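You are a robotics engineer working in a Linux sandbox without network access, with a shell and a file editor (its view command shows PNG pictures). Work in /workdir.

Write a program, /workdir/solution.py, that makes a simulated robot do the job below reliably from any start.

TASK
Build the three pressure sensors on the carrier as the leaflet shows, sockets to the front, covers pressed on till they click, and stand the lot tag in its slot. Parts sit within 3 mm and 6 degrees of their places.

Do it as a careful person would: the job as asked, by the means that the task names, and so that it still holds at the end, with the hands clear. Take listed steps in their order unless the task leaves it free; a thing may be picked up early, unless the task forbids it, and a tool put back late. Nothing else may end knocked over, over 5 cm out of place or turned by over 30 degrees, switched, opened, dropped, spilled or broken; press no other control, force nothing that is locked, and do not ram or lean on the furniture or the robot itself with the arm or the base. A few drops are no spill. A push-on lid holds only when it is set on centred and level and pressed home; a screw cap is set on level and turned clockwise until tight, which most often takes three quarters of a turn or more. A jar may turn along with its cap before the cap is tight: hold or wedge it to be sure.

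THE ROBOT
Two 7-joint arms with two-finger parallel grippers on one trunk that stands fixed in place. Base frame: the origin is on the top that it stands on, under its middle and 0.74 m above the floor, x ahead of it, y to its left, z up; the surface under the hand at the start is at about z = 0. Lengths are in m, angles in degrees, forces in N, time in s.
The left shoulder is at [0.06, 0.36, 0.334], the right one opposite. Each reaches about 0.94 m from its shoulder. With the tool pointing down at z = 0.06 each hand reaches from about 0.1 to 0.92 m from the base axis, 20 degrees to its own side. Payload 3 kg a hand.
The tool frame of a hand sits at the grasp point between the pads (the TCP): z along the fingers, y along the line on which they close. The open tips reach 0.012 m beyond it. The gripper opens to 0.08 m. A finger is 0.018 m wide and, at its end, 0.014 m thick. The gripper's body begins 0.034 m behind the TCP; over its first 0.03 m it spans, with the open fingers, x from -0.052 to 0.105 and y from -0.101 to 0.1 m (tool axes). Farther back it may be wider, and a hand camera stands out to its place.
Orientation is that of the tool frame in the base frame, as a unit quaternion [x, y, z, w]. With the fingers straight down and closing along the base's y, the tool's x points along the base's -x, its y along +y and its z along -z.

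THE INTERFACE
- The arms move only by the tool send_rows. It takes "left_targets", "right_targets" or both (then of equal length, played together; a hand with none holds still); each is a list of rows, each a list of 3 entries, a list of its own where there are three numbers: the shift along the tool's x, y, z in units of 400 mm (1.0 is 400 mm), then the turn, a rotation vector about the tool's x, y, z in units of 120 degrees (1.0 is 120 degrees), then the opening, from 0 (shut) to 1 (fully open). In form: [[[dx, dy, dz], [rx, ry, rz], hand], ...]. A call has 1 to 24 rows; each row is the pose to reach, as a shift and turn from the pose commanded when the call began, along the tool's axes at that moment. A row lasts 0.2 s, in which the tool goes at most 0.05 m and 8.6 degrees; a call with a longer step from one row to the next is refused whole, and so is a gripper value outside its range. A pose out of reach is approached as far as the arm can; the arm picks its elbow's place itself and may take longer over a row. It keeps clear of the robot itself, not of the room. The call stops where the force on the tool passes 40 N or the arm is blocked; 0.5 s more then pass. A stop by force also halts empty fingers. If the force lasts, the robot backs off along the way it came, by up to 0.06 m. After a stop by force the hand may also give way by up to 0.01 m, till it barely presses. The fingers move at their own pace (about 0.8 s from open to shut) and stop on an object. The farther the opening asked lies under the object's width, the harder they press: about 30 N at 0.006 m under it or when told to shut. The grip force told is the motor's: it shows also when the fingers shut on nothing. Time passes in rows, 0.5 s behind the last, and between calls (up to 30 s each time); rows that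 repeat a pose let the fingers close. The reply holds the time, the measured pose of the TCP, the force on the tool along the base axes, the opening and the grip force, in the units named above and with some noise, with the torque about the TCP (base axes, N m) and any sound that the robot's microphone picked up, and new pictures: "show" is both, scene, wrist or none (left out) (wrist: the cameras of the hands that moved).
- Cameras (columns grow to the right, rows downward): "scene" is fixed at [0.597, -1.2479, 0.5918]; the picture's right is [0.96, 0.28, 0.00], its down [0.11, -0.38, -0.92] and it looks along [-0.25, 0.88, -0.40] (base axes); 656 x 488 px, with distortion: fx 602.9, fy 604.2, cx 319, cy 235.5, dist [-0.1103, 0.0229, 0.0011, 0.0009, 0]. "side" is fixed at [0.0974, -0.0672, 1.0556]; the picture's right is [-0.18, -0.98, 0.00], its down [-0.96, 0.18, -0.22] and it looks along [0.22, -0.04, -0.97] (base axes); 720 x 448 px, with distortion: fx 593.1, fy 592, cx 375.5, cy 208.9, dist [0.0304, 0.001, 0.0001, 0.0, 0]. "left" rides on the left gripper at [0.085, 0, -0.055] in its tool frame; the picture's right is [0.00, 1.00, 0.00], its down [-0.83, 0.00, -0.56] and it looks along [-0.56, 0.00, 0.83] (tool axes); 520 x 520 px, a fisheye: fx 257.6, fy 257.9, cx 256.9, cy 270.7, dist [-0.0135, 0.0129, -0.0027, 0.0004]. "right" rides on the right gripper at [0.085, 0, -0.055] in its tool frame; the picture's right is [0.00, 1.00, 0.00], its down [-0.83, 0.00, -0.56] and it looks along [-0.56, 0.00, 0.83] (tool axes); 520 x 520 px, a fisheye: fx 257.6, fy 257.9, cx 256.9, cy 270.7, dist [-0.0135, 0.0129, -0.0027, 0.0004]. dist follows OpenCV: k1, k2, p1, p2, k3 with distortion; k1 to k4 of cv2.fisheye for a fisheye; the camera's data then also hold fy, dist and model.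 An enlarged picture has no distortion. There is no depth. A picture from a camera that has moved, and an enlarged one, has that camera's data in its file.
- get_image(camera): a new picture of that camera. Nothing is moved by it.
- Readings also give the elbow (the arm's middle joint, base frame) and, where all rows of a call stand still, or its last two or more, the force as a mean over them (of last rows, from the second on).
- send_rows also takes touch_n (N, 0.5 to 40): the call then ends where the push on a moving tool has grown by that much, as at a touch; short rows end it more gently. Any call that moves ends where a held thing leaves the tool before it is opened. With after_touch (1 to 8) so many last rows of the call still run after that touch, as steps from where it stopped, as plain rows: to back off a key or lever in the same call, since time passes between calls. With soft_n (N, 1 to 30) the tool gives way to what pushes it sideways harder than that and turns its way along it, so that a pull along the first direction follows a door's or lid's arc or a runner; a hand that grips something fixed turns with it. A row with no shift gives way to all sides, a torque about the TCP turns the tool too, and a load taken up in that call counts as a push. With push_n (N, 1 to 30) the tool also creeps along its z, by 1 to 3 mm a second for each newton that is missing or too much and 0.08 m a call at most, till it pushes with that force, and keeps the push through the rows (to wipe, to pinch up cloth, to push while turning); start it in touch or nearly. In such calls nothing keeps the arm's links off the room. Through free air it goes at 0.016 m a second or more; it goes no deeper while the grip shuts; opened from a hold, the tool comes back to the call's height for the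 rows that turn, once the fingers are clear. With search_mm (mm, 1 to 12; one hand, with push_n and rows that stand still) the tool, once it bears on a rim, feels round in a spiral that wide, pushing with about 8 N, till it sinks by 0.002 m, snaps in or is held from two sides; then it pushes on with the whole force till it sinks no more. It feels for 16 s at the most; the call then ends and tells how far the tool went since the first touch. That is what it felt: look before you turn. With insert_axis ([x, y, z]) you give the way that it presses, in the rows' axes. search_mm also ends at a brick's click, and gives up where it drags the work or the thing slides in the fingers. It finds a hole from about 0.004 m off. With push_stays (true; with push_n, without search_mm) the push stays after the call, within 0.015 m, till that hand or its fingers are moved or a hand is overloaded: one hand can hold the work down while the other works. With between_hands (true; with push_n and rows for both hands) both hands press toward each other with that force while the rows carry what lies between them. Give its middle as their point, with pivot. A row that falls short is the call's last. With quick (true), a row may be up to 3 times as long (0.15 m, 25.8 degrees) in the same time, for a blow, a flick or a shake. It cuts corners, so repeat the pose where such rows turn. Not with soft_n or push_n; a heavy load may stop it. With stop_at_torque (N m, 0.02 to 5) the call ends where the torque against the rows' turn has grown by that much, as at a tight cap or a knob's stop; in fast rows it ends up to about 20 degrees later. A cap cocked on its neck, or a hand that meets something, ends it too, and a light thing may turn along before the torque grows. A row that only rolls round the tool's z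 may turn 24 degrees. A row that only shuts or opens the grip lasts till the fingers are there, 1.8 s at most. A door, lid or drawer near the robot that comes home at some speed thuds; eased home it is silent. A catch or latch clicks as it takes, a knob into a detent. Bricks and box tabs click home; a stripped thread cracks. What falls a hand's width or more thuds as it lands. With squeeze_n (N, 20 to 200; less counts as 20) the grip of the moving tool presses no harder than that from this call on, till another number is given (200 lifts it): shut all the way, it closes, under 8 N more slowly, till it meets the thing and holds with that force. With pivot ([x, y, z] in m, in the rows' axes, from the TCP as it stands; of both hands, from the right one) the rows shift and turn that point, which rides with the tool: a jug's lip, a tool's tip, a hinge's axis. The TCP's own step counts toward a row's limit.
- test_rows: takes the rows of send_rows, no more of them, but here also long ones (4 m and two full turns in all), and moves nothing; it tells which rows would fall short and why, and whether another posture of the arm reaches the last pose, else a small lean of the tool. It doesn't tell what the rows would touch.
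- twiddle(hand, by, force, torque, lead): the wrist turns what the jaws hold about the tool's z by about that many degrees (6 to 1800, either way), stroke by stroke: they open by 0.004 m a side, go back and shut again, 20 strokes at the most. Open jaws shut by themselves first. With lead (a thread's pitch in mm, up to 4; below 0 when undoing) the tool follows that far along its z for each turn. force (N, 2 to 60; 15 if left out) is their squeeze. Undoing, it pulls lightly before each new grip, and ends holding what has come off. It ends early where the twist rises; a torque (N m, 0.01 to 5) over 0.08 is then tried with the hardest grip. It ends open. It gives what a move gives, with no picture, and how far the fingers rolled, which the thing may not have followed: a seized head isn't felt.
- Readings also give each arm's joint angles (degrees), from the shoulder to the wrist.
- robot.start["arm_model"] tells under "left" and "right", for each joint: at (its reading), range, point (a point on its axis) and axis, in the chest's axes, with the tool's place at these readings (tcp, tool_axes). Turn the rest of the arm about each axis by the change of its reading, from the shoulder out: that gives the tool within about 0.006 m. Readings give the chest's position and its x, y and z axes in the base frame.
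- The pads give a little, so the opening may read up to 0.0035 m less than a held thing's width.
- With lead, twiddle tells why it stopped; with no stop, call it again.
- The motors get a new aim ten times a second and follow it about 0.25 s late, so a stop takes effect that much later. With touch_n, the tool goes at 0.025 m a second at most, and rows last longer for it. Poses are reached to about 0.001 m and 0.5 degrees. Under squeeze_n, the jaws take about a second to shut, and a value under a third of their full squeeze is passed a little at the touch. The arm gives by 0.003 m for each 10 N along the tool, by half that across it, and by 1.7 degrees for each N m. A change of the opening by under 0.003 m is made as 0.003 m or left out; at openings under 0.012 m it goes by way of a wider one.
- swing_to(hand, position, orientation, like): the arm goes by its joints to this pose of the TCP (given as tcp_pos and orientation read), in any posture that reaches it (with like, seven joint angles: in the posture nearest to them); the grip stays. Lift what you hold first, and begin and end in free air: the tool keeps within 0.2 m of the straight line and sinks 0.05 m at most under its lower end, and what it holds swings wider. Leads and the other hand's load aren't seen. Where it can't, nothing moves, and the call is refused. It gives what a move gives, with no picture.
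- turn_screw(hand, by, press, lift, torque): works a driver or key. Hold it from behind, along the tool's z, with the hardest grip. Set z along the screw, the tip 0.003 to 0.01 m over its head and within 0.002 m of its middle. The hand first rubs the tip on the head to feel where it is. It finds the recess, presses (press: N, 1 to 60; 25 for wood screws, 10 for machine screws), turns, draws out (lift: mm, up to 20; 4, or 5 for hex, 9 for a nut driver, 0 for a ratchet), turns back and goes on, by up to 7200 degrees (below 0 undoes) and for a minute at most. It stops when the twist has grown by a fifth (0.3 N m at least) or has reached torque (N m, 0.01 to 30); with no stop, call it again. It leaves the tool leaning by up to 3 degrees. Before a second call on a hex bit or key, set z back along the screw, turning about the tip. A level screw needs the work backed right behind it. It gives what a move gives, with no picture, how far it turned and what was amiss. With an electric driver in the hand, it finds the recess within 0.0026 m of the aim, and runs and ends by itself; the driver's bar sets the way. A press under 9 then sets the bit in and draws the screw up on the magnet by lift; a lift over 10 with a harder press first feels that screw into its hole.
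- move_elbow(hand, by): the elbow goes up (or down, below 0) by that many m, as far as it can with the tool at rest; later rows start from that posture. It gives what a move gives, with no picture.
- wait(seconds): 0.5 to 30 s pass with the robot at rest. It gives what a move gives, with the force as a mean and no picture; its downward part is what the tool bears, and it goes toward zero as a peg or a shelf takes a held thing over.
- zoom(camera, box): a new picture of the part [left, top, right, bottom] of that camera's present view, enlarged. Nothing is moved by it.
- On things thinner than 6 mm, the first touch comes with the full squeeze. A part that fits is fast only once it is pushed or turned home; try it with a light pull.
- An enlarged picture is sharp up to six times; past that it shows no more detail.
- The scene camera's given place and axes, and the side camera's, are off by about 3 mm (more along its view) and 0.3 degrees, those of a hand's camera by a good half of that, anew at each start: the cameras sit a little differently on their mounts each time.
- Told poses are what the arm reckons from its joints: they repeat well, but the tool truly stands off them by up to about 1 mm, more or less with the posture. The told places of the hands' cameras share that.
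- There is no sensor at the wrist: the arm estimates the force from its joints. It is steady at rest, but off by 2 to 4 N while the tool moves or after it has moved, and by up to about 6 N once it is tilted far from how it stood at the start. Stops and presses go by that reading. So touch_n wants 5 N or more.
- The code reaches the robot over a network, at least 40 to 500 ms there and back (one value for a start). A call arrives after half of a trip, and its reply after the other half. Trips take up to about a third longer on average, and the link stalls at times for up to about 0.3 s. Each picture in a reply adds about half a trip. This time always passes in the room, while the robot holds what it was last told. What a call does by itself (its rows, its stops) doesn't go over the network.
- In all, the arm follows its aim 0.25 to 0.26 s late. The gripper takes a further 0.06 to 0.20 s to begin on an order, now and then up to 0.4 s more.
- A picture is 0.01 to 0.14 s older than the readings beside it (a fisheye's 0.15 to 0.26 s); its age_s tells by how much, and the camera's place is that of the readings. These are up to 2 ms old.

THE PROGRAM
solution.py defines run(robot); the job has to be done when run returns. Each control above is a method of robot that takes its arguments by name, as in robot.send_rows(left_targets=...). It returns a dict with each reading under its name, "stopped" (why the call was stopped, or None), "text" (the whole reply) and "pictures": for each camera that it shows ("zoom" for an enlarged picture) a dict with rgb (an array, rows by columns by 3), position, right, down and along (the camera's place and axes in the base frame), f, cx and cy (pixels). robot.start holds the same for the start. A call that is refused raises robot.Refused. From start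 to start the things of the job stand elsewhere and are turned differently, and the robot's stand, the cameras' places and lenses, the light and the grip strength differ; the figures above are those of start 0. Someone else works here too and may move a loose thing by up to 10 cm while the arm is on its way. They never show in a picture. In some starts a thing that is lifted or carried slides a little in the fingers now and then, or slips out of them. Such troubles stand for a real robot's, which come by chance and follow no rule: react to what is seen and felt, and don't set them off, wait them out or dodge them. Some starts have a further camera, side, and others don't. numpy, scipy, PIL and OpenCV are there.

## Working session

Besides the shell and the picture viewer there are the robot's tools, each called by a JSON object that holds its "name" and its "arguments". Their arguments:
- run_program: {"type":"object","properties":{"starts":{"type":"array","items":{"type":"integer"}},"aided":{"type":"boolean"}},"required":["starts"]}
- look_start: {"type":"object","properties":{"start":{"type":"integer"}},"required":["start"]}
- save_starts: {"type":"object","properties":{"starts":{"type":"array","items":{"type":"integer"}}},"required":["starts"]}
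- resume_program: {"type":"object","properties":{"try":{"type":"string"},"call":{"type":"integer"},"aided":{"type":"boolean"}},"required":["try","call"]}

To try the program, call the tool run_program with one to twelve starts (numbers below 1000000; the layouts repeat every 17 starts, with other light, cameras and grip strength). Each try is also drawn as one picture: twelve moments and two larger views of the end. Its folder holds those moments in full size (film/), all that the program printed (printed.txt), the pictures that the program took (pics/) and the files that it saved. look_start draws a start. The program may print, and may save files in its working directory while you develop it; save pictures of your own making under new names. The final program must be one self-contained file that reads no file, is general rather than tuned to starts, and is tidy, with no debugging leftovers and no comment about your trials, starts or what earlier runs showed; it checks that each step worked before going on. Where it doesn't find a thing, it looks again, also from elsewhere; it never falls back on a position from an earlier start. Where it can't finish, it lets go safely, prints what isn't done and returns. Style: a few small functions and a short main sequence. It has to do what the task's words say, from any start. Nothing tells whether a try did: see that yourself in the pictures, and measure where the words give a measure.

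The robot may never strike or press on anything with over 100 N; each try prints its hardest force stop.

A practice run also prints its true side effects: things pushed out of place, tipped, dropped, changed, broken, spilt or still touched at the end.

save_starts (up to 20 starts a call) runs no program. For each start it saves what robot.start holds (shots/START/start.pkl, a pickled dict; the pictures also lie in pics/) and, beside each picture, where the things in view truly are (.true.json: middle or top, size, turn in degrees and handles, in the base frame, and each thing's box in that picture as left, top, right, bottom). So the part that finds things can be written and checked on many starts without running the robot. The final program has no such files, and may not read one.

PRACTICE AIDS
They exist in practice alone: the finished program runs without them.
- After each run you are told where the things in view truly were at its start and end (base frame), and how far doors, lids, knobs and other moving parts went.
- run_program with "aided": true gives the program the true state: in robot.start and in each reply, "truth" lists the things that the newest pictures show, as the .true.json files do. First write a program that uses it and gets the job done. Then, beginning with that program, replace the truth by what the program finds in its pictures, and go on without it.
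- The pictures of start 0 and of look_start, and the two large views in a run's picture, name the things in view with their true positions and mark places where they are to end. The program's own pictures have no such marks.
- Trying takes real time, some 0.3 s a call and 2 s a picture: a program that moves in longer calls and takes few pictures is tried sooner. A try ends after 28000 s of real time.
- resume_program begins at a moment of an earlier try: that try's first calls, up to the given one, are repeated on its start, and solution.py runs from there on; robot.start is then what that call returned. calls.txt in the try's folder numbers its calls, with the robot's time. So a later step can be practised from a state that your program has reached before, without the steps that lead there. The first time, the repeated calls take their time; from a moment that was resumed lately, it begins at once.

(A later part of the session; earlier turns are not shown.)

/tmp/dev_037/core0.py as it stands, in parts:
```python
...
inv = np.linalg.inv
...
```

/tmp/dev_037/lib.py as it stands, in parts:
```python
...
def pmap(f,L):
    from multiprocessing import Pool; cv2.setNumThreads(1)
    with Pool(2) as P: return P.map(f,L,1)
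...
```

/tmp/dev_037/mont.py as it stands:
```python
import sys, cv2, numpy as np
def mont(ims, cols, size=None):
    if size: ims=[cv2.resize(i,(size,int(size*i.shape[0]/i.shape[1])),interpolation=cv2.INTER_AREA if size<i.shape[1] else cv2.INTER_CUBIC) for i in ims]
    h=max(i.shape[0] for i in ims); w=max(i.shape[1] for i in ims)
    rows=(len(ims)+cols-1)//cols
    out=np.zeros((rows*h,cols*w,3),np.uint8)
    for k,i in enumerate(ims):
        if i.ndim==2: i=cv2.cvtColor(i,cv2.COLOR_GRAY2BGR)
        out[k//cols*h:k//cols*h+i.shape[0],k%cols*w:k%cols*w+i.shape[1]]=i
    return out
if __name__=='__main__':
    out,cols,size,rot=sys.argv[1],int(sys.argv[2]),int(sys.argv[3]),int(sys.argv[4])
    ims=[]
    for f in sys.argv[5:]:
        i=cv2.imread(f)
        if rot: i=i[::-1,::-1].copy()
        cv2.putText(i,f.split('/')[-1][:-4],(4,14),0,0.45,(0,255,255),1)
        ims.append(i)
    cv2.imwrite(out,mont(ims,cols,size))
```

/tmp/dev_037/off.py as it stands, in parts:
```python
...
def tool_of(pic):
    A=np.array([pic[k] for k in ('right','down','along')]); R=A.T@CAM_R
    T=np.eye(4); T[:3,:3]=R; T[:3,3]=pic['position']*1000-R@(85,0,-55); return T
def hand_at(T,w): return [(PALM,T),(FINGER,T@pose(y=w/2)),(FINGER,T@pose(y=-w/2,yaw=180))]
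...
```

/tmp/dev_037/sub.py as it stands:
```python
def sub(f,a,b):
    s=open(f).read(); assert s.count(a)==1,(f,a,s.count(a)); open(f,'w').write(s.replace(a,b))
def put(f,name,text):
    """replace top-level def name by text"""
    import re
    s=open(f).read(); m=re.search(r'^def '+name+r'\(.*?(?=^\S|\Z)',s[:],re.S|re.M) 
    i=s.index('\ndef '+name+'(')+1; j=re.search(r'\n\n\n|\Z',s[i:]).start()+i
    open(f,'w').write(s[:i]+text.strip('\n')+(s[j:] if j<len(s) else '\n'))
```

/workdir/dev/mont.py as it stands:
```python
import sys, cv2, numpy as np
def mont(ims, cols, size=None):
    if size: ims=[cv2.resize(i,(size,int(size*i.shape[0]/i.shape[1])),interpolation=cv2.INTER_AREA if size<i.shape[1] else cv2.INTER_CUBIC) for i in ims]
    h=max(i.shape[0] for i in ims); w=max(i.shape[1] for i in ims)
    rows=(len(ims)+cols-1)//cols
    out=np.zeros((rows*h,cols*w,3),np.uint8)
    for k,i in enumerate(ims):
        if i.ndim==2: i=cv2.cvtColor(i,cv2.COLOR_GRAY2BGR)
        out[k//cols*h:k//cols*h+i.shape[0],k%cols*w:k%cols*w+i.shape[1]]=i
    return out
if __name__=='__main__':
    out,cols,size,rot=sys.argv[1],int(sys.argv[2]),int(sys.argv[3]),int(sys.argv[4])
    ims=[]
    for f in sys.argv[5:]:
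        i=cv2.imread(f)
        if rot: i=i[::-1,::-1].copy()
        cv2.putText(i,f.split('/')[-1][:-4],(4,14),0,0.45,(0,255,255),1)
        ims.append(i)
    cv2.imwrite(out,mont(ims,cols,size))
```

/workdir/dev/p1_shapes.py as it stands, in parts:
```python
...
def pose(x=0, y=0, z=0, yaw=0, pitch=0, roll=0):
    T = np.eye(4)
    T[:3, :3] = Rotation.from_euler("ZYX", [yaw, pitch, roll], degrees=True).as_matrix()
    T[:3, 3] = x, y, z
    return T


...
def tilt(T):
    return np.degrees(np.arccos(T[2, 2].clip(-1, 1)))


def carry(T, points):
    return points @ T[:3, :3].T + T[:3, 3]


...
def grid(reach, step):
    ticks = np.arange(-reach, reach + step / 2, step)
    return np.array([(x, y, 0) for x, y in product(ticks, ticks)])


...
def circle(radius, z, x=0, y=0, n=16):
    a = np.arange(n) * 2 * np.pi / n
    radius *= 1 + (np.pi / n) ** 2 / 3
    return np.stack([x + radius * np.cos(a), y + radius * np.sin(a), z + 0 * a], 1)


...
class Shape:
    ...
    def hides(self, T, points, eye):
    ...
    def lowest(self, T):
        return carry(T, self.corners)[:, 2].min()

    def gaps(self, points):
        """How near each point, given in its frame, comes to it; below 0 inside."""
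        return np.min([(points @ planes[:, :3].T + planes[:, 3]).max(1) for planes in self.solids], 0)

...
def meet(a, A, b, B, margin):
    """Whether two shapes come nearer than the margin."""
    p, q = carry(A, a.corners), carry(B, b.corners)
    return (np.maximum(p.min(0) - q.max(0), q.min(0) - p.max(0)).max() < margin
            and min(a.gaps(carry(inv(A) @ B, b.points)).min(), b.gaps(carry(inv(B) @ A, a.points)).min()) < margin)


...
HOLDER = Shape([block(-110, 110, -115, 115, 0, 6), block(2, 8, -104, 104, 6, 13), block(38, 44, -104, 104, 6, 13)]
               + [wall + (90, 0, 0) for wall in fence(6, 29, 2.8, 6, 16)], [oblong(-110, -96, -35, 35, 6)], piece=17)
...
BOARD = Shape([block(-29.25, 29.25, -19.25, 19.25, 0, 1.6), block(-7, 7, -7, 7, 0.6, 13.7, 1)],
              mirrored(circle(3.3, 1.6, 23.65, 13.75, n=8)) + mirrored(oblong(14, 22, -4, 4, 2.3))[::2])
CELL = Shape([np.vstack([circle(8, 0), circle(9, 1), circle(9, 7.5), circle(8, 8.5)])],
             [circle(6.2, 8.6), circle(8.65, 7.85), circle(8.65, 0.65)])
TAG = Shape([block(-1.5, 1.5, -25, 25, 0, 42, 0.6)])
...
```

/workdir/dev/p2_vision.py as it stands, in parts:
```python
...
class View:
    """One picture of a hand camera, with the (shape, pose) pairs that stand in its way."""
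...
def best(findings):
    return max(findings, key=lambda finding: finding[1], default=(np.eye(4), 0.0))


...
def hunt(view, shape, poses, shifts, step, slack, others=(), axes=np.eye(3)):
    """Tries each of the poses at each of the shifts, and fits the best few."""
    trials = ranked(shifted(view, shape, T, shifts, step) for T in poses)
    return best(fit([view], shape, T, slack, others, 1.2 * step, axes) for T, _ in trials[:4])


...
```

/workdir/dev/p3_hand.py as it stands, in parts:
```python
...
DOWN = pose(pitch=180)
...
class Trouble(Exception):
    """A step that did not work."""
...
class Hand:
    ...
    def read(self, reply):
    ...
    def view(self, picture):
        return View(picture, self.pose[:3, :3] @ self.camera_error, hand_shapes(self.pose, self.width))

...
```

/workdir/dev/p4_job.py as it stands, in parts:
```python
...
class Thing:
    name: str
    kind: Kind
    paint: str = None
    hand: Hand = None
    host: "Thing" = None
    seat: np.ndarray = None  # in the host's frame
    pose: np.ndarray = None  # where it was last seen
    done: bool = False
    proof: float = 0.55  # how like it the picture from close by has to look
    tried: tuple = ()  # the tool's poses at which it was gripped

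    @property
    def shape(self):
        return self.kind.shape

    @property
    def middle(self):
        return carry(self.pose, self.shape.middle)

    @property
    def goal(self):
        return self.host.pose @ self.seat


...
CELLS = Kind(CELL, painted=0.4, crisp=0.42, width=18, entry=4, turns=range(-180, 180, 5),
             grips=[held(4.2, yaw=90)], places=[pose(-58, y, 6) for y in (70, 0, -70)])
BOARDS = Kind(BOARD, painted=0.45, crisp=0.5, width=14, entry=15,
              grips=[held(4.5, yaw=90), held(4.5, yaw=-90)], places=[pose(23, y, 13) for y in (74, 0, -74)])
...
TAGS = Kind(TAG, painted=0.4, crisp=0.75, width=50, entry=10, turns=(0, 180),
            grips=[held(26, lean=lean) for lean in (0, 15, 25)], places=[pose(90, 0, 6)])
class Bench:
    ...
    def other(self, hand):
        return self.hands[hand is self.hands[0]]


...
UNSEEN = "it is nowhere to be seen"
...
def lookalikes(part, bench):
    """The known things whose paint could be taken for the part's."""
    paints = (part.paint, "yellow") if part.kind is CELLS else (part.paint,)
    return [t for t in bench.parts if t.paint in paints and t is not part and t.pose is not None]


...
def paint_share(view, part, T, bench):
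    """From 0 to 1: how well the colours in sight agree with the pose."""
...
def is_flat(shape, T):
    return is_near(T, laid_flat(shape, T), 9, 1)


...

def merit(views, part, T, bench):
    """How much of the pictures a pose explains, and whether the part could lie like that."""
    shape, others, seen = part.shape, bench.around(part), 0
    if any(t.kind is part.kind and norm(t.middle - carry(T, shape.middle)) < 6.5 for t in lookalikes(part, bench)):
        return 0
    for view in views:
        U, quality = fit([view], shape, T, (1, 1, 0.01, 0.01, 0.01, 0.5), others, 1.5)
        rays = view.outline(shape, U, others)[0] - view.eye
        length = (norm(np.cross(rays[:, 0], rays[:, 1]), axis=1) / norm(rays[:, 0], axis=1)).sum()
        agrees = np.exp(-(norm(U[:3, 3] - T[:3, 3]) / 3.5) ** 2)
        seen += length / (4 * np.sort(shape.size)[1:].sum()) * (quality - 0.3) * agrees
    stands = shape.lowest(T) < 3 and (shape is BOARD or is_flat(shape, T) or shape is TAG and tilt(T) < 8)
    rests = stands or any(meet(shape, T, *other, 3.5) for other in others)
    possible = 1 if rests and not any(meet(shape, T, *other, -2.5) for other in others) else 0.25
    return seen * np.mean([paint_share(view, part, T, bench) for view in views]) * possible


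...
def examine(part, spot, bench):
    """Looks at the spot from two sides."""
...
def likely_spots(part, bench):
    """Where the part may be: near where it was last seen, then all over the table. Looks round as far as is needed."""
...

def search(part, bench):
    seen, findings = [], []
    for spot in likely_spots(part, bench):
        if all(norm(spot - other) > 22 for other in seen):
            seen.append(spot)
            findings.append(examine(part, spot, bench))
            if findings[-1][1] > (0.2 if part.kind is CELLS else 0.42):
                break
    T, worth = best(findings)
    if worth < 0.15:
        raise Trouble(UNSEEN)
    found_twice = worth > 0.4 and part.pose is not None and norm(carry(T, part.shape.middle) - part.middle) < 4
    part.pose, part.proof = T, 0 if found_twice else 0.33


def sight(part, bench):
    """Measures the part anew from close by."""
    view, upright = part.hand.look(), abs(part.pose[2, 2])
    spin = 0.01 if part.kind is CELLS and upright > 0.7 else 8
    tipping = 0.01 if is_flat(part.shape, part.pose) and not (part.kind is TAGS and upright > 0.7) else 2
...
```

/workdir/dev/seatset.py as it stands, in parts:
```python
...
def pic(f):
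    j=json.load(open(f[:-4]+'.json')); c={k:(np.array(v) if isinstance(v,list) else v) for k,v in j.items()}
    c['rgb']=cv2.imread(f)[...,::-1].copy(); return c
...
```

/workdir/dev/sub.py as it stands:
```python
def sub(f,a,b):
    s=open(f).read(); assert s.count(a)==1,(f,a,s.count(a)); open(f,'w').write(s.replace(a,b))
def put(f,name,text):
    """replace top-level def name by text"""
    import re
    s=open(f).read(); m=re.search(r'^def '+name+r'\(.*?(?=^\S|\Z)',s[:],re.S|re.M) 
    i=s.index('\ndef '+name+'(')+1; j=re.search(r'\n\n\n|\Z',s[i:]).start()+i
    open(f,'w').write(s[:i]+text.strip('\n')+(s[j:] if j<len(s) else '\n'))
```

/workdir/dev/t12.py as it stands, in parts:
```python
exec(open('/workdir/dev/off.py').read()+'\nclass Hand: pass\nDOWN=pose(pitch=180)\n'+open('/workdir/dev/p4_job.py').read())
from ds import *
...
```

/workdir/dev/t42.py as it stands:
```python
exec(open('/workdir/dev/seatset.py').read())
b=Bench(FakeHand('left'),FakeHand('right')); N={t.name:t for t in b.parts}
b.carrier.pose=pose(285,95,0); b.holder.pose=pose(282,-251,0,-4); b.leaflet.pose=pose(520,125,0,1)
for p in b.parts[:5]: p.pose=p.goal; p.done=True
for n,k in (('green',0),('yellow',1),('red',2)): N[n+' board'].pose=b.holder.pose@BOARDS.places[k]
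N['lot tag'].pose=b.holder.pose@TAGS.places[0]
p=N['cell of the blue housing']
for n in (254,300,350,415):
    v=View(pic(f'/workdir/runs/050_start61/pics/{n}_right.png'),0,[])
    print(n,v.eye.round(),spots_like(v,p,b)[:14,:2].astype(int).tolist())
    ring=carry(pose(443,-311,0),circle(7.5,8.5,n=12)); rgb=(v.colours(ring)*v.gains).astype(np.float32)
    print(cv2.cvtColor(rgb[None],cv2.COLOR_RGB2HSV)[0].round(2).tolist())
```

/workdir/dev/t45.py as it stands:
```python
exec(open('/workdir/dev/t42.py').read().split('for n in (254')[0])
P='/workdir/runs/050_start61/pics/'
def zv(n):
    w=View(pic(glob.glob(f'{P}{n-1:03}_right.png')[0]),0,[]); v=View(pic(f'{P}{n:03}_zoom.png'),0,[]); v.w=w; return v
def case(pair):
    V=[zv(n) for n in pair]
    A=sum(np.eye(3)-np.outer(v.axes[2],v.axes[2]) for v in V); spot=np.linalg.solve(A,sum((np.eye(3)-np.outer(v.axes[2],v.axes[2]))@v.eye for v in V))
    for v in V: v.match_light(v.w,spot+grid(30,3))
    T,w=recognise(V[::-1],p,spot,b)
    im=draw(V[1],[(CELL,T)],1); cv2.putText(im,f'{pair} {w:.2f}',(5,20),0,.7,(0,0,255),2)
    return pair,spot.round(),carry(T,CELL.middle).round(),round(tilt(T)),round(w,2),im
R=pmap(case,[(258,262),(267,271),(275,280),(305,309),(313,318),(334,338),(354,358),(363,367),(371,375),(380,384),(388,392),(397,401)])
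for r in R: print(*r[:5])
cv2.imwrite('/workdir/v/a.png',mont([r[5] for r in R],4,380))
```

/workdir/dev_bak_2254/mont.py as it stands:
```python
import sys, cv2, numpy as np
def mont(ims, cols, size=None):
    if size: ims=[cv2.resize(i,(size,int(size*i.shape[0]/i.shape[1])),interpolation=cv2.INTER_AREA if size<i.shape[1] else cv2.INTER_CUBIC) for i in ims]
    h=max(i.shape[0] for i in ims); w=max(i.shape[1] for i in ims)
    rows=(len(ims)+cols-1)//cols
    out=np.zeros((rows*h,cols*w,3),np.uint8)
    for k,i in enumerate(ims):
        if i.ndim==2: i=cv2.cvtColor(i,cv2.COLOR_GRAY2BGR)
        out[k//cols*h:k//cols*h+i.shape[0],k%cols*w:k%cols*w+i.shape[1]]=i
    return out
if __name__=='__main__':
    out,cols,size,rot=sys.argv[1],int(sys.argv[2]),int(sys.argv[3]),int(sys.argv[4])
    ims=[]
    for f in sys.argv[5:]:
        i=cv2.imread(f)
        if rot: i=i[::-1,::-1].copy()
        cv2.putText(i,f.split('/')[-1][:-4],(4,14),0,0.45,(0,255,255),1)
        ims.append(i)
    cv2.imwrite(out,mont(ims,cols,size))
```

View /workdir/v/a.png

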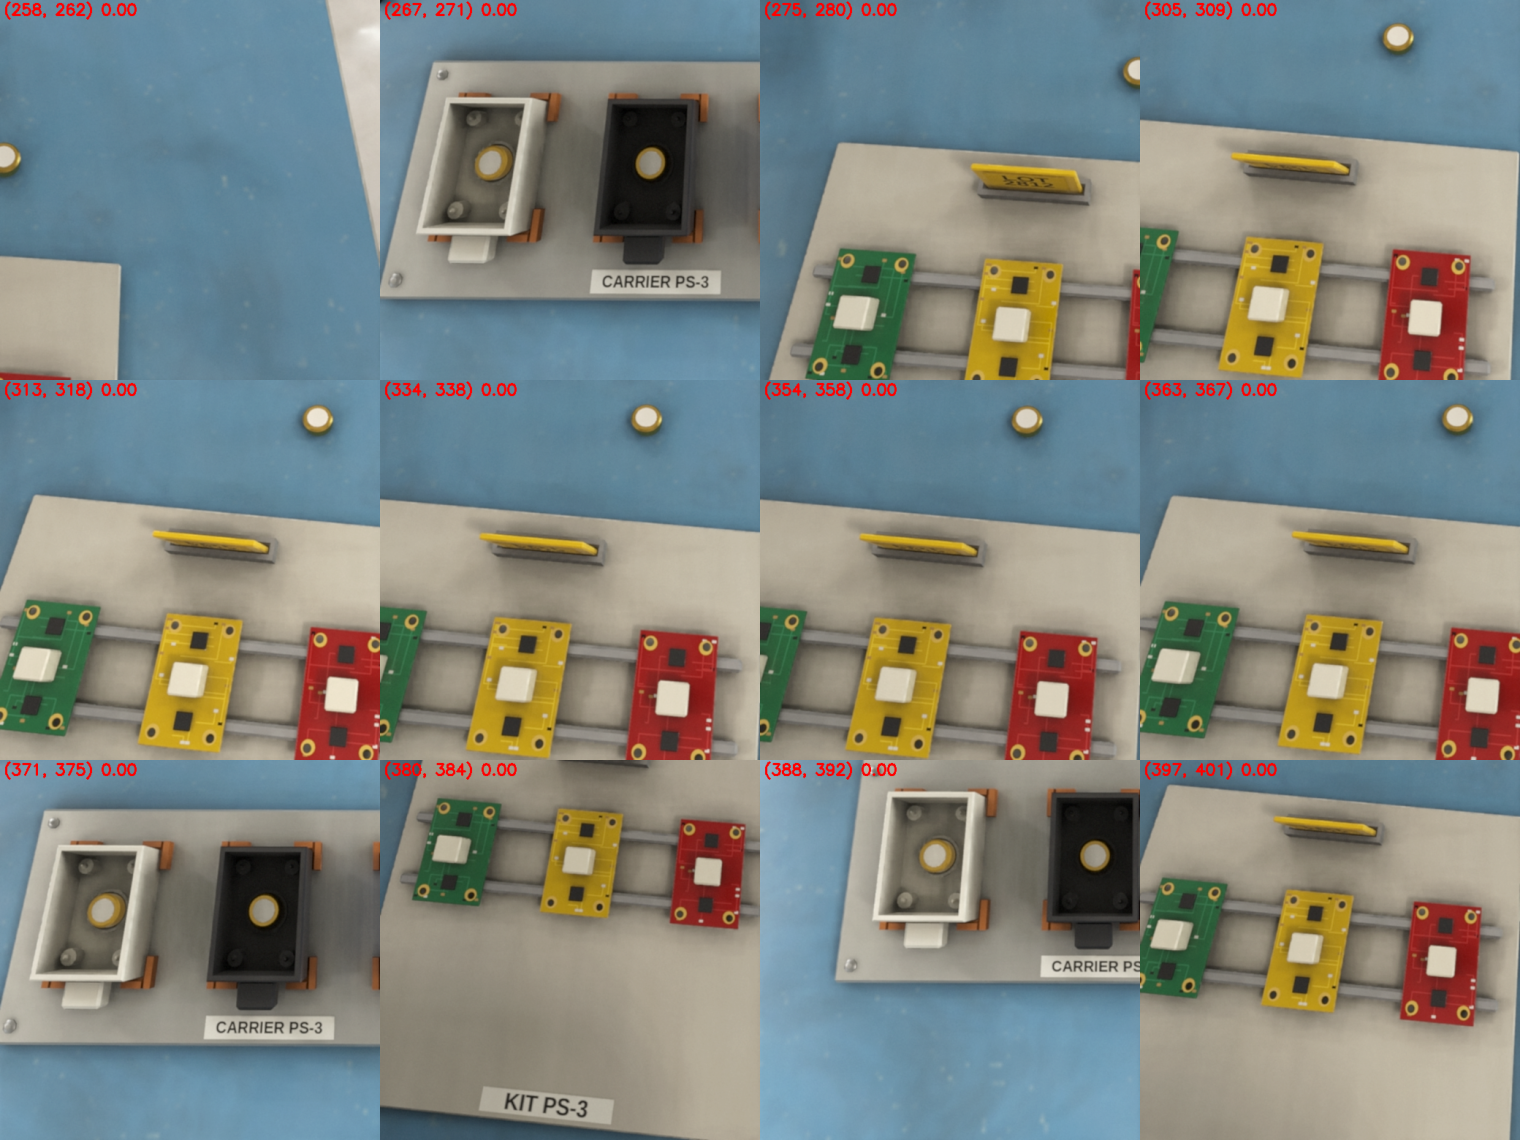

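```bash
cd /workdir; python3 - <<'E'
s=open('dev/t45.py').read()
i=s.index('    A=sum('); j=s.index('    for v in V: v.match')
s=s[:i]+'''    def ray(v):
        c=v.camera; h,w=v.rgb.shape[:2]; d=np.array([(w/2-c['cx'])/c['f'],(h/2-c['cy'])/c.get('fy',c['f']),1])@v.axes; return v.eye+d*(9-v.eye[2])/d[2]
    spot=np.mean([ray(v) for v in V],0)
'''+s[j:]
s=s.replace("(380,384),(388,392),(397,401)","(397,401),(419,423),(441,445)")
open('dev/t45.py','w').write(s)
E
rm -f v/a.png; python3 dev/t45.py
```

```text
(258, 262) [ 422. -423.    9.] [ 423. -438.   10.] 109 -0.0
(267, 271) [270. 121.   9.] [286.  94.  25.] 90 0.03
(275, 280) [ 370. -226.    9.] [ 373. -259.   24.] 90 0.15
(305, 309) [ 351. -295.    9.] [ 361. -276.   26.] 77 0.19
(313, 318) [ 351. -263.    9.] [ 362. -264.   26.] 75 0.2
(334, 338) [ 351. -290.    9.] [ 360. -280.   25.] 77 0.19
(354, 358) [ 351. -290.    9.] [ 361. -276.   26.] 76 0.18
(363, 367) [ 351. -264.    9.] [ 362. -262.   27.] 76 0.17
(371, 375) [264. 118.   9.] [286.  94.  24.] 40 0.04
(397, 401) [ 294. -287.    9.] [ 273. -247.   15.] 90 0.1
(419, 423) [282. 206.   9.] [285. 183.  15.] 36 0.0
(441, 445) [ 248. -246.    9.] [ 275. -269.   10.] 180 0.07
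```

View /workdir/v/a.png

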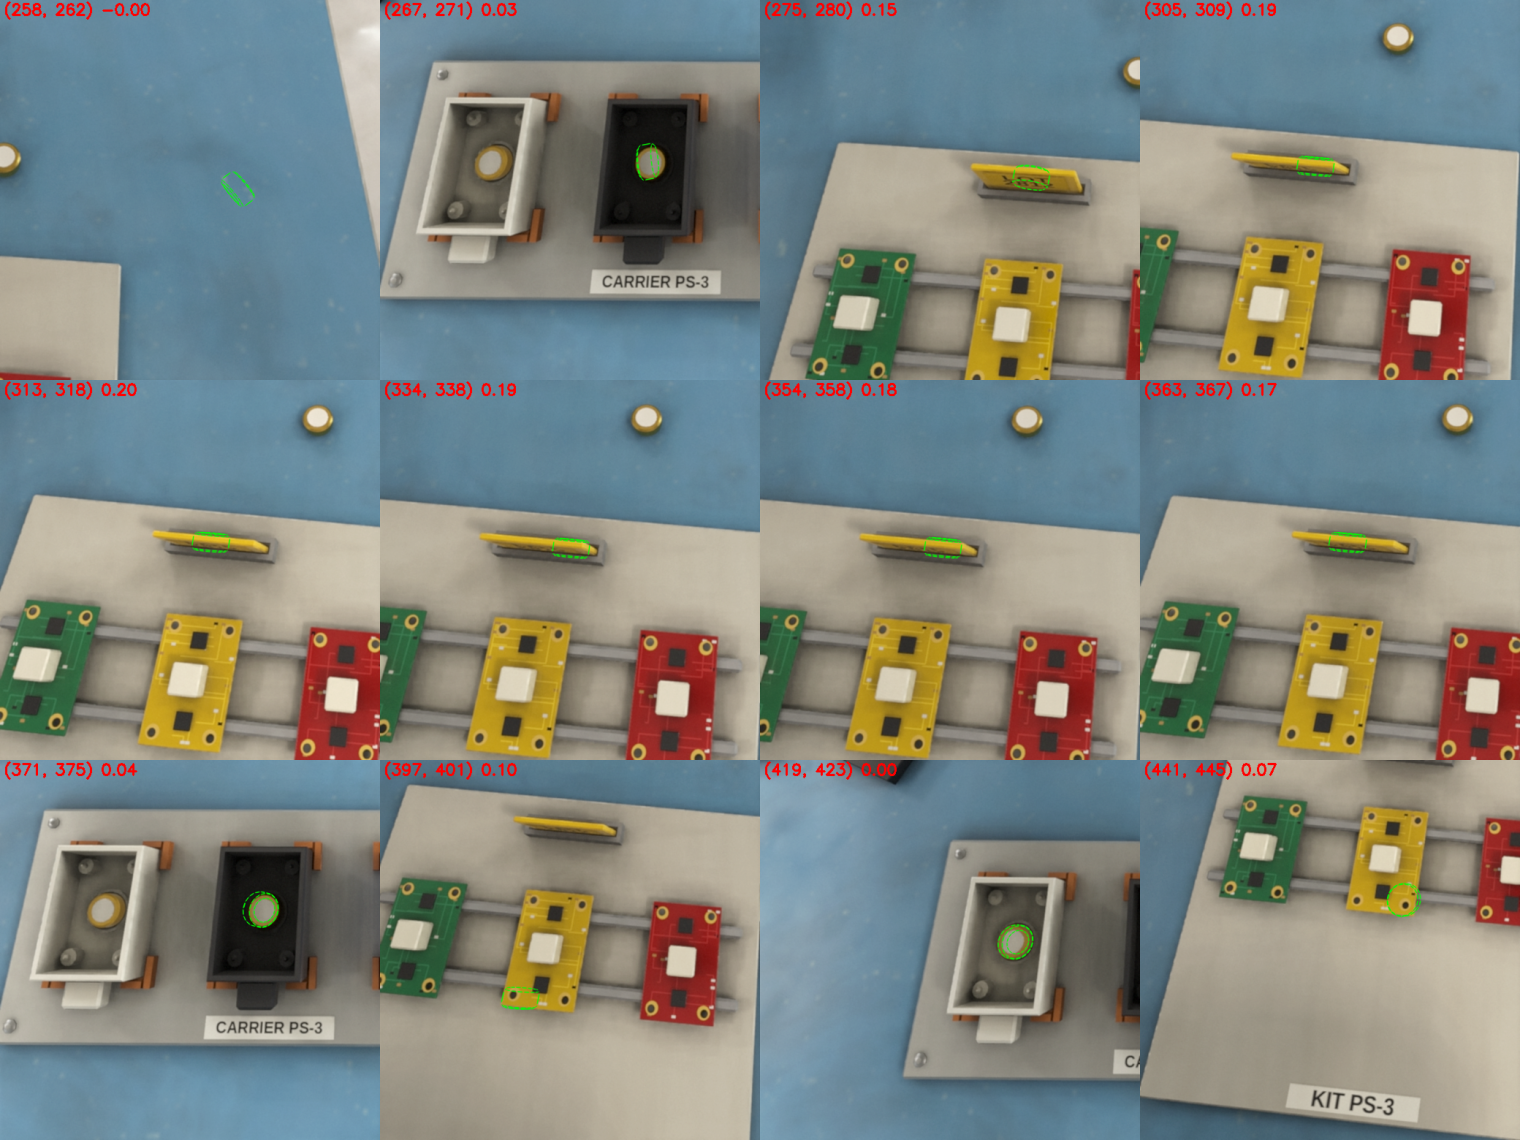

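```bash
cd /workdir; cat > dev/t46.py <<'E'
exec(open('/workdir/dev/t42.py').read().split('for n in (254')[0])
P='/workdir/runs/050_start61/pics/'
for n in (54,143,162,184,201,223,241,254,300,350,415,567,680,945):
    c=pic(f'{P}{n:03}_right.png'); v=View(c,0,hand_at(tool_of(c),50))
    T,q=hunt(v,HOLDER,[pose(280,-252,0,y) for y in range(-8,1)],grid(16,2),2,(10,10,.1,.1,.1,5))
    print(n,ypr(tool_of(c)@DOWN).round(),ypr(T).round(1)[[0,1,3]],round(q,2))
E
python3 dev/t46.py; awk '$1>=120 && $1<=208' runs/050_start61/calls.txt | tr '\n' ';'; rm -f v/a.png; P=runs/050_start61/pics; python3 dev/mont.py v/a.png 3 500 1 $P/054_right.png $P/143_right.png $P/162_right.png $P/184_right.png $P/201_right.png $P/223_right.png
```

```text
54 [ 368. -346.  251.   -0.   10.   -0.] [ 280.5 -254.3   -3.9] 0.63
143 [ 237. -179.   72.    6.   29.   -0.] [ 281.2 -253.9   -3.7] 0.63
162 [399. -80.  74.  90.  -0.  -0.] [ 282.1 -251.5   -3.8] 0.61
184 [ 234. -244.   74.   27.   40.    0.] [ 281.8 -253.7   -3.7] 0.76
201 [ 440. -341.   73.   90.    0.    0.] [ 282.1 -250.2   -3.6] 0.46
223 [ 231. -314.   72.   16.   45.   -0.] [ 281.4 -254.2   -3.8] 0.81
241 [ 419. -400.   74.   90.   -0.   -0.] [ 282.6 -248.3   -3.7] 0.45
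254 [ 368. -346.  251.   -0.   10.    0.] [ 280.5 -254.5   -3.9] 0.64
300 [ 369. -238.  252.    0.   10.    0.] [ 273.2 -258.4   -5.2] 0.62
350 [ 369. -275.  252.    0.   10.   -0.] [ 273.  -258.5   -5.2] 0.64
415 [ 368. -151.  251.   -0.   10.    0.] [ 273.  -258.3   -5.2] 0.63
567 [ 369. -151.  251.    0.   10.    0.] [ 273.2 -258.5   -5.2] 0.62
680 [ 368. -262.  252.    0.   10.    0.] [ 273.3 -258.3   -5.2] 0.6
945 [ 356. -255.   77.   -7.    0.   -7.] [ 273.9 -257.9   -5.3] 0.5
120 193.7 s get_image;121 194.9 s send_rows;122 197.5 s send_rows;123 199.0 s send_rows;124 200.0 s send_rows;125 200.3 s test_rows;126 201.1 s send_rows;127 203.5 s send_rows;128 204.4 s send_rows;129 207.0 s send_rows;130 210.1 s send_rows;131 211.6 s send_rows;132 212.9 s send_rows;133 213.1 s test_rows;134 217.5 s send_rows;135 218.6 s wait;136 218.8 s get_image;137 220.0 s send_rows;138 222.8 s send_rows;139 224.1 s send_rows;140 225.1 s send_rows;141 228.5 s send_rows;142 229.6 s wait;143 229.7 s get_image;144 230.1 s zoom;145 231.1 s send_rows;146 233.3 s send_rows;147 236.2 s send_rows;148 237.2 s send_rows;149 238.2 s send_rows;150 239.4 s wait;151 239.5 s get_image;152 239.7 s zoom;153 241.7 s test_rows;154 246.1 s send_rows;155 247.3 s wait;156 247.4 s get_image;157 248.6 s send_rows;158 251.4 s send_rows;159 252.7 s send_rows;160 253.7 s send_rows;161 254.0 s test_rows;162 254.8 s send_rows;163 257.9 s send_rows;164 258.7 s send_rows;165 261.3 s send_rows;166 264.5 s send_rows;167 266.0 s send_rows;168 267.2 s send_rows;169 267.4 s test_rows;170 272.4 s send_rows;171 273.5 s wait;172 273.6 s get_image;173 274.9 s send_rows;174 277.7 s send_rows;175 278.9 s send_rows;176 280.0 s send_rows;177 284.4 s send_rows;178 285.5 s wait;179 285.6 s get_image;180 285.8 s zoom;181 286.8 s send_rows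;182 289.0 s send_rows;183 291.8 s send_rows;184 292.8 s send_rows;185 293.8 s send_rows;186 295.1 s wait;187 295.2 s get_image;188 295.5 s zoom;189 297.8 s test_rows;190 302.1 s send_rows;191 303.2 s wait;192 303.3 s get_image;193 304.5 s send_rows;194 307.3 s send_rows;195 308.6 s send_rows;196 309.6 s send_rows;197 309.9 s test_rows;198 310.8 s send_rows;199 313.6 s send_rows;200 314.4 s send_rows;201 317.1 s send_rows;202 320.1 s send_rows;203 321.1 s send_rows;204 322.3 s send_rows;205 322.5 s test_rows;206 327.9 s send_rows;207 329.0 s wait;208 329.1 s get_image;
```

View /workdir/v/a.png

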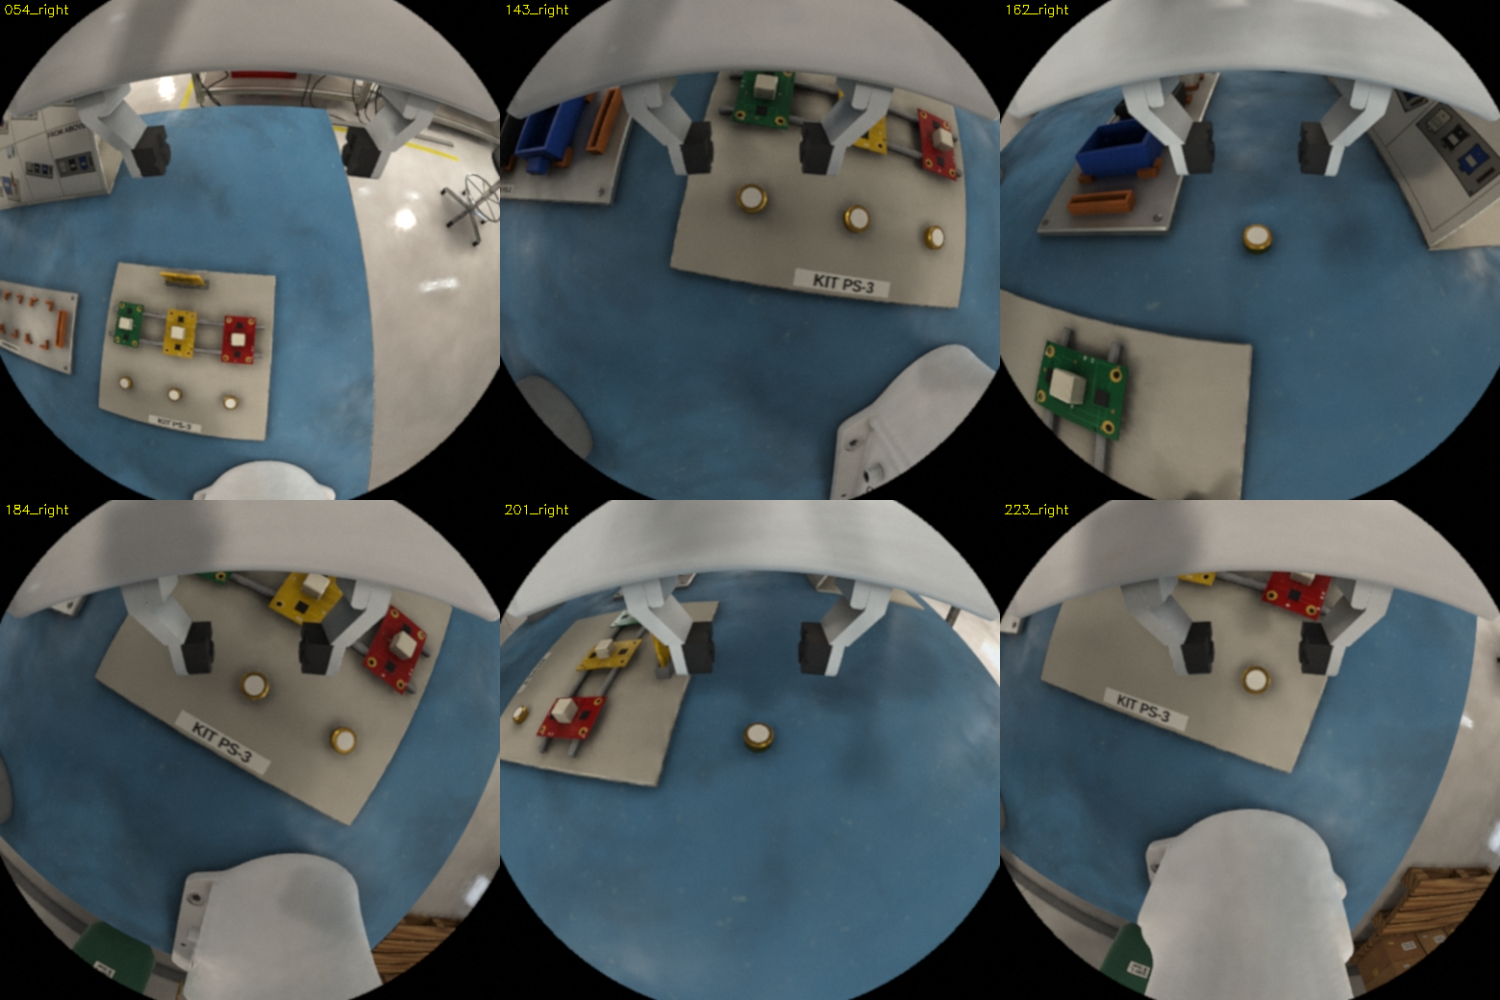

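```bash
cd /workdir; python3 - <<'E'
exec(open('dev/sub.py').read())
f='dev/p4_job.py'
sub(f,'''    stands = shape.lowest(T) < 3 and (shape is BOARD or is_flat(shape, T) or shape is TAG and tilt(T) < 8)
    rests = stands or any(meet(shape, T, *other, 3.5) for other in others)
    possible = 1 if rests and not any(meet(shape, T, *other, -2.5) for other in others) else 0.25
    return seen * np.mean([paint_share(view, part, T, bench) for view in views]) * possible
''','''    share = np.mean([paint_share(view, part, T, bench) for view in views])
    return seen * share * (1 if could_lie(shape, T, others) else 0.25)
''')
sub(f,'''def merit(views, part, T, bench):''','''def could_lie(shape, T, others):
    """Whether it would rest on something, and not be inside anything."""
    core = carry(T, circle(4, CELL.middle[2]))
    if shape is CELL and any(other.gaps(carry(inv(place), core)).min() < 1 for other, place in others):
        return False
    stands = shape.lowest(T) < 3 and (shape is BOARD or is_flat(shape, T) or shape is TAG and tilt(T) < 8)
    rests = stands or any(meet(shape, T, *other, 3.5) for other in others)
    return rests and not any(meet(shape, T, *other, -2.5) for other in others)


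def merit(views, part, T, bench):''')
put(f,'search','''
def search(part, bench):
    """Examines one spot after the other. A doubtful find counts for less where it has come to nothing before."""
    seen, findings = [], []
    for spot in likely_spots(part, bench):
        if all(norm(spot - other) > 22 for other in seen):
            seen.append(spot)
            T, worth = examine(part, spot, bench)
            in_vain = sum(norm(carry(T, part.shape.middle) - other) < 20 for other in part.found)
            findings.append((T, worth if worth > 0.4 else worth * 0.8 ** min(2, in_vain)))
            if findings[-1][1] > (0.2 if part.kind is CELLS else 0.42):
                break
    T, worth = best(findings)
    if worth < 0.15:
        raise Trouble(UNSEEN)
    found_twice = worth > 0.4 and part.pose is not None and norm(carry(T, part.shape.middle) - part.middle) < 4
    part.pose, part.proof = T, 0 if found_twice else 0.33
    part.found += (part.middle,)
''')
sub(f,'''    tried: tuple = ()  # the tool's poses at which it was gripped
''','''    tried: tuple = ()  # the tool's poses at which it was gripped
    found: tuple = ()  # where searches have put it
''')
E
python3 - <<'E'
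s=open('/workdir/dev/t45.py').read()
s=s.replace("R=pmap(case,[","R=pmap(case,[(275,280)]);print(R[0][:5])\nb.holder.pose=pose(274.5,-256,0,-5.2)\nfor n,k in (('green',0),('yellow',1),('red',2)): N[n+' board'].pose=b.holder.pose@BOARDS.places[k]\nN['lot tag'].pose=b.holder.pose@TAGS.places[0]\nR=pmap(case,[")
open('/workdir/dev/t45.py','w').write(s)
E
python3 dev/t45.py; rm -f /tmp/new32.done; (python3 dev/t32.py 'cell' 0.6 > /tmp/new32.txt 2>&1; cp /tmp/R32.json /tmp/R32_new2.json; touch /tmp/new32.done) > /dev/null 2>&1 &
rm -f v/a.png; P=runs/050_start67/pics; python3 dev/mont.py v/a.png 5 320 1 $P/224_zoom.png $P/351_zoom.png $P/372_zoom.png $P/387_zoom.png $P/408_zoom.png $P/432_zoom.png $P/396_zoom.png $P/417_zoom.png $P/441_zoom.png $P/560_zoom.png
```

```text
((275, 280), array([ 370., -226.,    9.]), array([ 365., -264.,   39.]), 90, np.float64(0.11))
(258, 262) [ 422. -423.    9.] [ 423. -438.   10.] 109 -0.0
(267, 271) [270. 121.   9.] [286.  94.  25.] 90 0.03
(275, 280) [ 370. -226.    9.] [ 374. -249.   14.] 90 0.05
(305, 309) [ 351. -295.    9.] [ 317. -324.    9.] 90 0.04
(313, 318) [ 351. -263.    9.] [ 355. -280.   34.] 82 0.14
(334, 338) [ 351. -290.    9.] [ 322. -262.    9.] 90 0.06
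(354, 358) [ 351. -290.    9.] [ 355. -273.   33.] 81 0.16
(363, 367) [ 351. -264.    9.] [ 356. -279.   29.] 81 0.2
(371, 375) [264. 118.   9.] [286.  94.  24.] 40 0.04
(397, 401) [ 294. -287.    9.] [ 271. -267.    9.] 90 0.07
(419, 423) [282. 206.   9.] [285. 183.  15.] 36 0.0
(441, 445) [ 248. -246.    9.] [ 271. -267.    9.] 90 0.07
```

View /workdir/v/a.png

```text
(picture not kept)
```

```bash
cd /workdir; for i in $(seq 100); do [ -f /tmp/new32.done ] && break; sleep 5; done; ls /tmp/new32.done; cat > /tmp/cmp.py <<'E'
import json,sys
A={a['f']:a for a in json.load(open(sys.argv[1]))};B=json.load(open(sys.argv[2]))
print(len(B),sum(b['f'] in A for b in B))
for b in B:
    a=A.get(b['f'])
    if a and (a['ok']!=b['ok'] or abs(a['now']-b['now'])>.04): print(a['f'][14:],a['name'][:10],'pos' if a['pos'] else 'neg',a['ok'],round(a['now'],2),'->',b['ok'],round(b['now'],2),b['e'],b['t'],b['tt'])
E
python3 /tmp/cmp.py /tmp/R32_new.json /tmp/R32_new2.json; grep -n "def cell_share" -A 12 dev/p4_job.py
```

```text
/tmp/new32.done
93 69
028_start4/rec0166.pkl cell of th neg False 0.23 -> False 0.12 [144.0, 18.0, 35.0] 90 0
028_start4/rec0257.pkl cell of th neg False 0.12 -> False 0.08 [105.0, 14.0, 14.0] 90 0
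028_start4/rec0273.pkl cell of th neg False 0.3 -> False 0.1 [144.0, 18.0, 34.0] 90 0
028_start4/rec0685.pkl cell of th neg False 0.32 -> False 0.08 [143.0, 26.0, 11.0] 90 0
028_start4/rec0693.pkl cell of th neg False 0.32 -> False 0.08 [143.0, 27.0, 11.0] 90 0
029_start13/rec0240.pkl cell of th neg False 0.37 -> False 0.09 [-102.0, 125.0, 28.0] 90 0
029_start2/rec0221.pkl cell of th neg False 0.32 -> False 0.1 [148.0, 24.0, 15.0] 90 0
037_start11/rec0277.pkl cell of th neg False 0.09 -> False 0.04 [76.0, 35.0, 31.0] 105 0
174:def cell_share(view, cell, T, share, bench):
175-    """How well the colours agree with a cell. On the table, its brass shows only where it mirrors the ceiling."""
176-    middle, rim = carry(T, CELL.middle), circle(1, 0, n=24)
177-    points = carry(T, np.vstack([9 * rim + CELL.middle, 7.6 * rim + 8.5 * UP, 5 * rim]))
178-    normals, sight = np.vstack([rim, 0 * rim + UP, 0 * rim - UP]) @ T[:3, :3].T, unit(view.eye - middle)
179-    bright = points[(normals @ sight > 0.25) & (2 * normals @ sight * normals[:, 2] > sight[2] + 0.1)]
180-    share = max(share, min(1, 2 * tinted(view, cell, bench, bright).mean()) if len(bright) else 0.5)
181-    if sight @ T[:3, 2] > 0.35:
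182-        return share * min(1, 1.2 - view.painted(carry(T, circle(3.5, 8.5)), cell.paint).mean())
183-    return share * max(0, 1 - 3 * tinted(view, cell, bench, middle + circle(15, 0)).mean())
184-
185-
186-def paint_share(view, part, T, bench):
```

```bash
cd /workdir; python3 - <<'E'
exec(open('dev/sub.py').read())
f='dev/p4_job.py'
sub(f,'''    if sight @ T[:3, 2] > 0.35:
        return share * min''','''    if any(t.shape.hides(t.pose, 2 * middle[None] - view.eye, view.eye)[0] for t in lookalikes(cell, bench)):
        share /= 2
    if sight @ T[:3, 2] > 0.35:
        return share * min''')
E
python3 dev/t45.py; rm -f /tmp/new32.done; (python3 dev/t32.py 'cell' 0.6 > /tmp/new32.txt 2>&1; cp /tmp/R32.json /tmp/R32_new3.json; touch /tmp/new32.done) > /dev/null 2>&1 &
sleep 400; ls /tmp/new32.done
```

```text
((275, 280), array([ 370., -226.,    9.]), array([ 365., -264.,   39.]), 90, np.float64(0.05))
(258, 262) [ 422. -423.    9.] [ 423. -438.   10.] 109 -0.0
(267, 271) [270. 121.   9.] [286.  94.  25.] 90 0.01
(275, 280) [ 370. -226.    9.] [ 374. -249.   14.] 90 0.02
(305, 309) [ 351. -295.    9.] [ 317. -324.    9.] 90 0.04
(313, 318) [ 351. -263.    9.] [ 355. -280.   34.] 82 0.14
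(334, 338) [ 351. -290.    9.] [ 322. -262.    9.] 90 0.03
(354, 358) [ 351. -290.    9.] [ 355. -273.   33.] 81 0.16
(363, 367) [ 351. -264.    9.] [ 356. -279.   29.] 81 0.2
(371, 375) [264. 118.   9.] [286.  94.  24.] 40 0.02
(397, 401) [ 294. -287.    9.] [ 271. -267.    9.] 90 0.03
(419, 423) [282. 206.   9.] [285. 183.  15.] 36 0.0
(441, 445) [ 248. -246.    9.] [ 271. -267.    9.] 90 0.04ls: cannot access '/tmp/new32.done': No such file or directory
```

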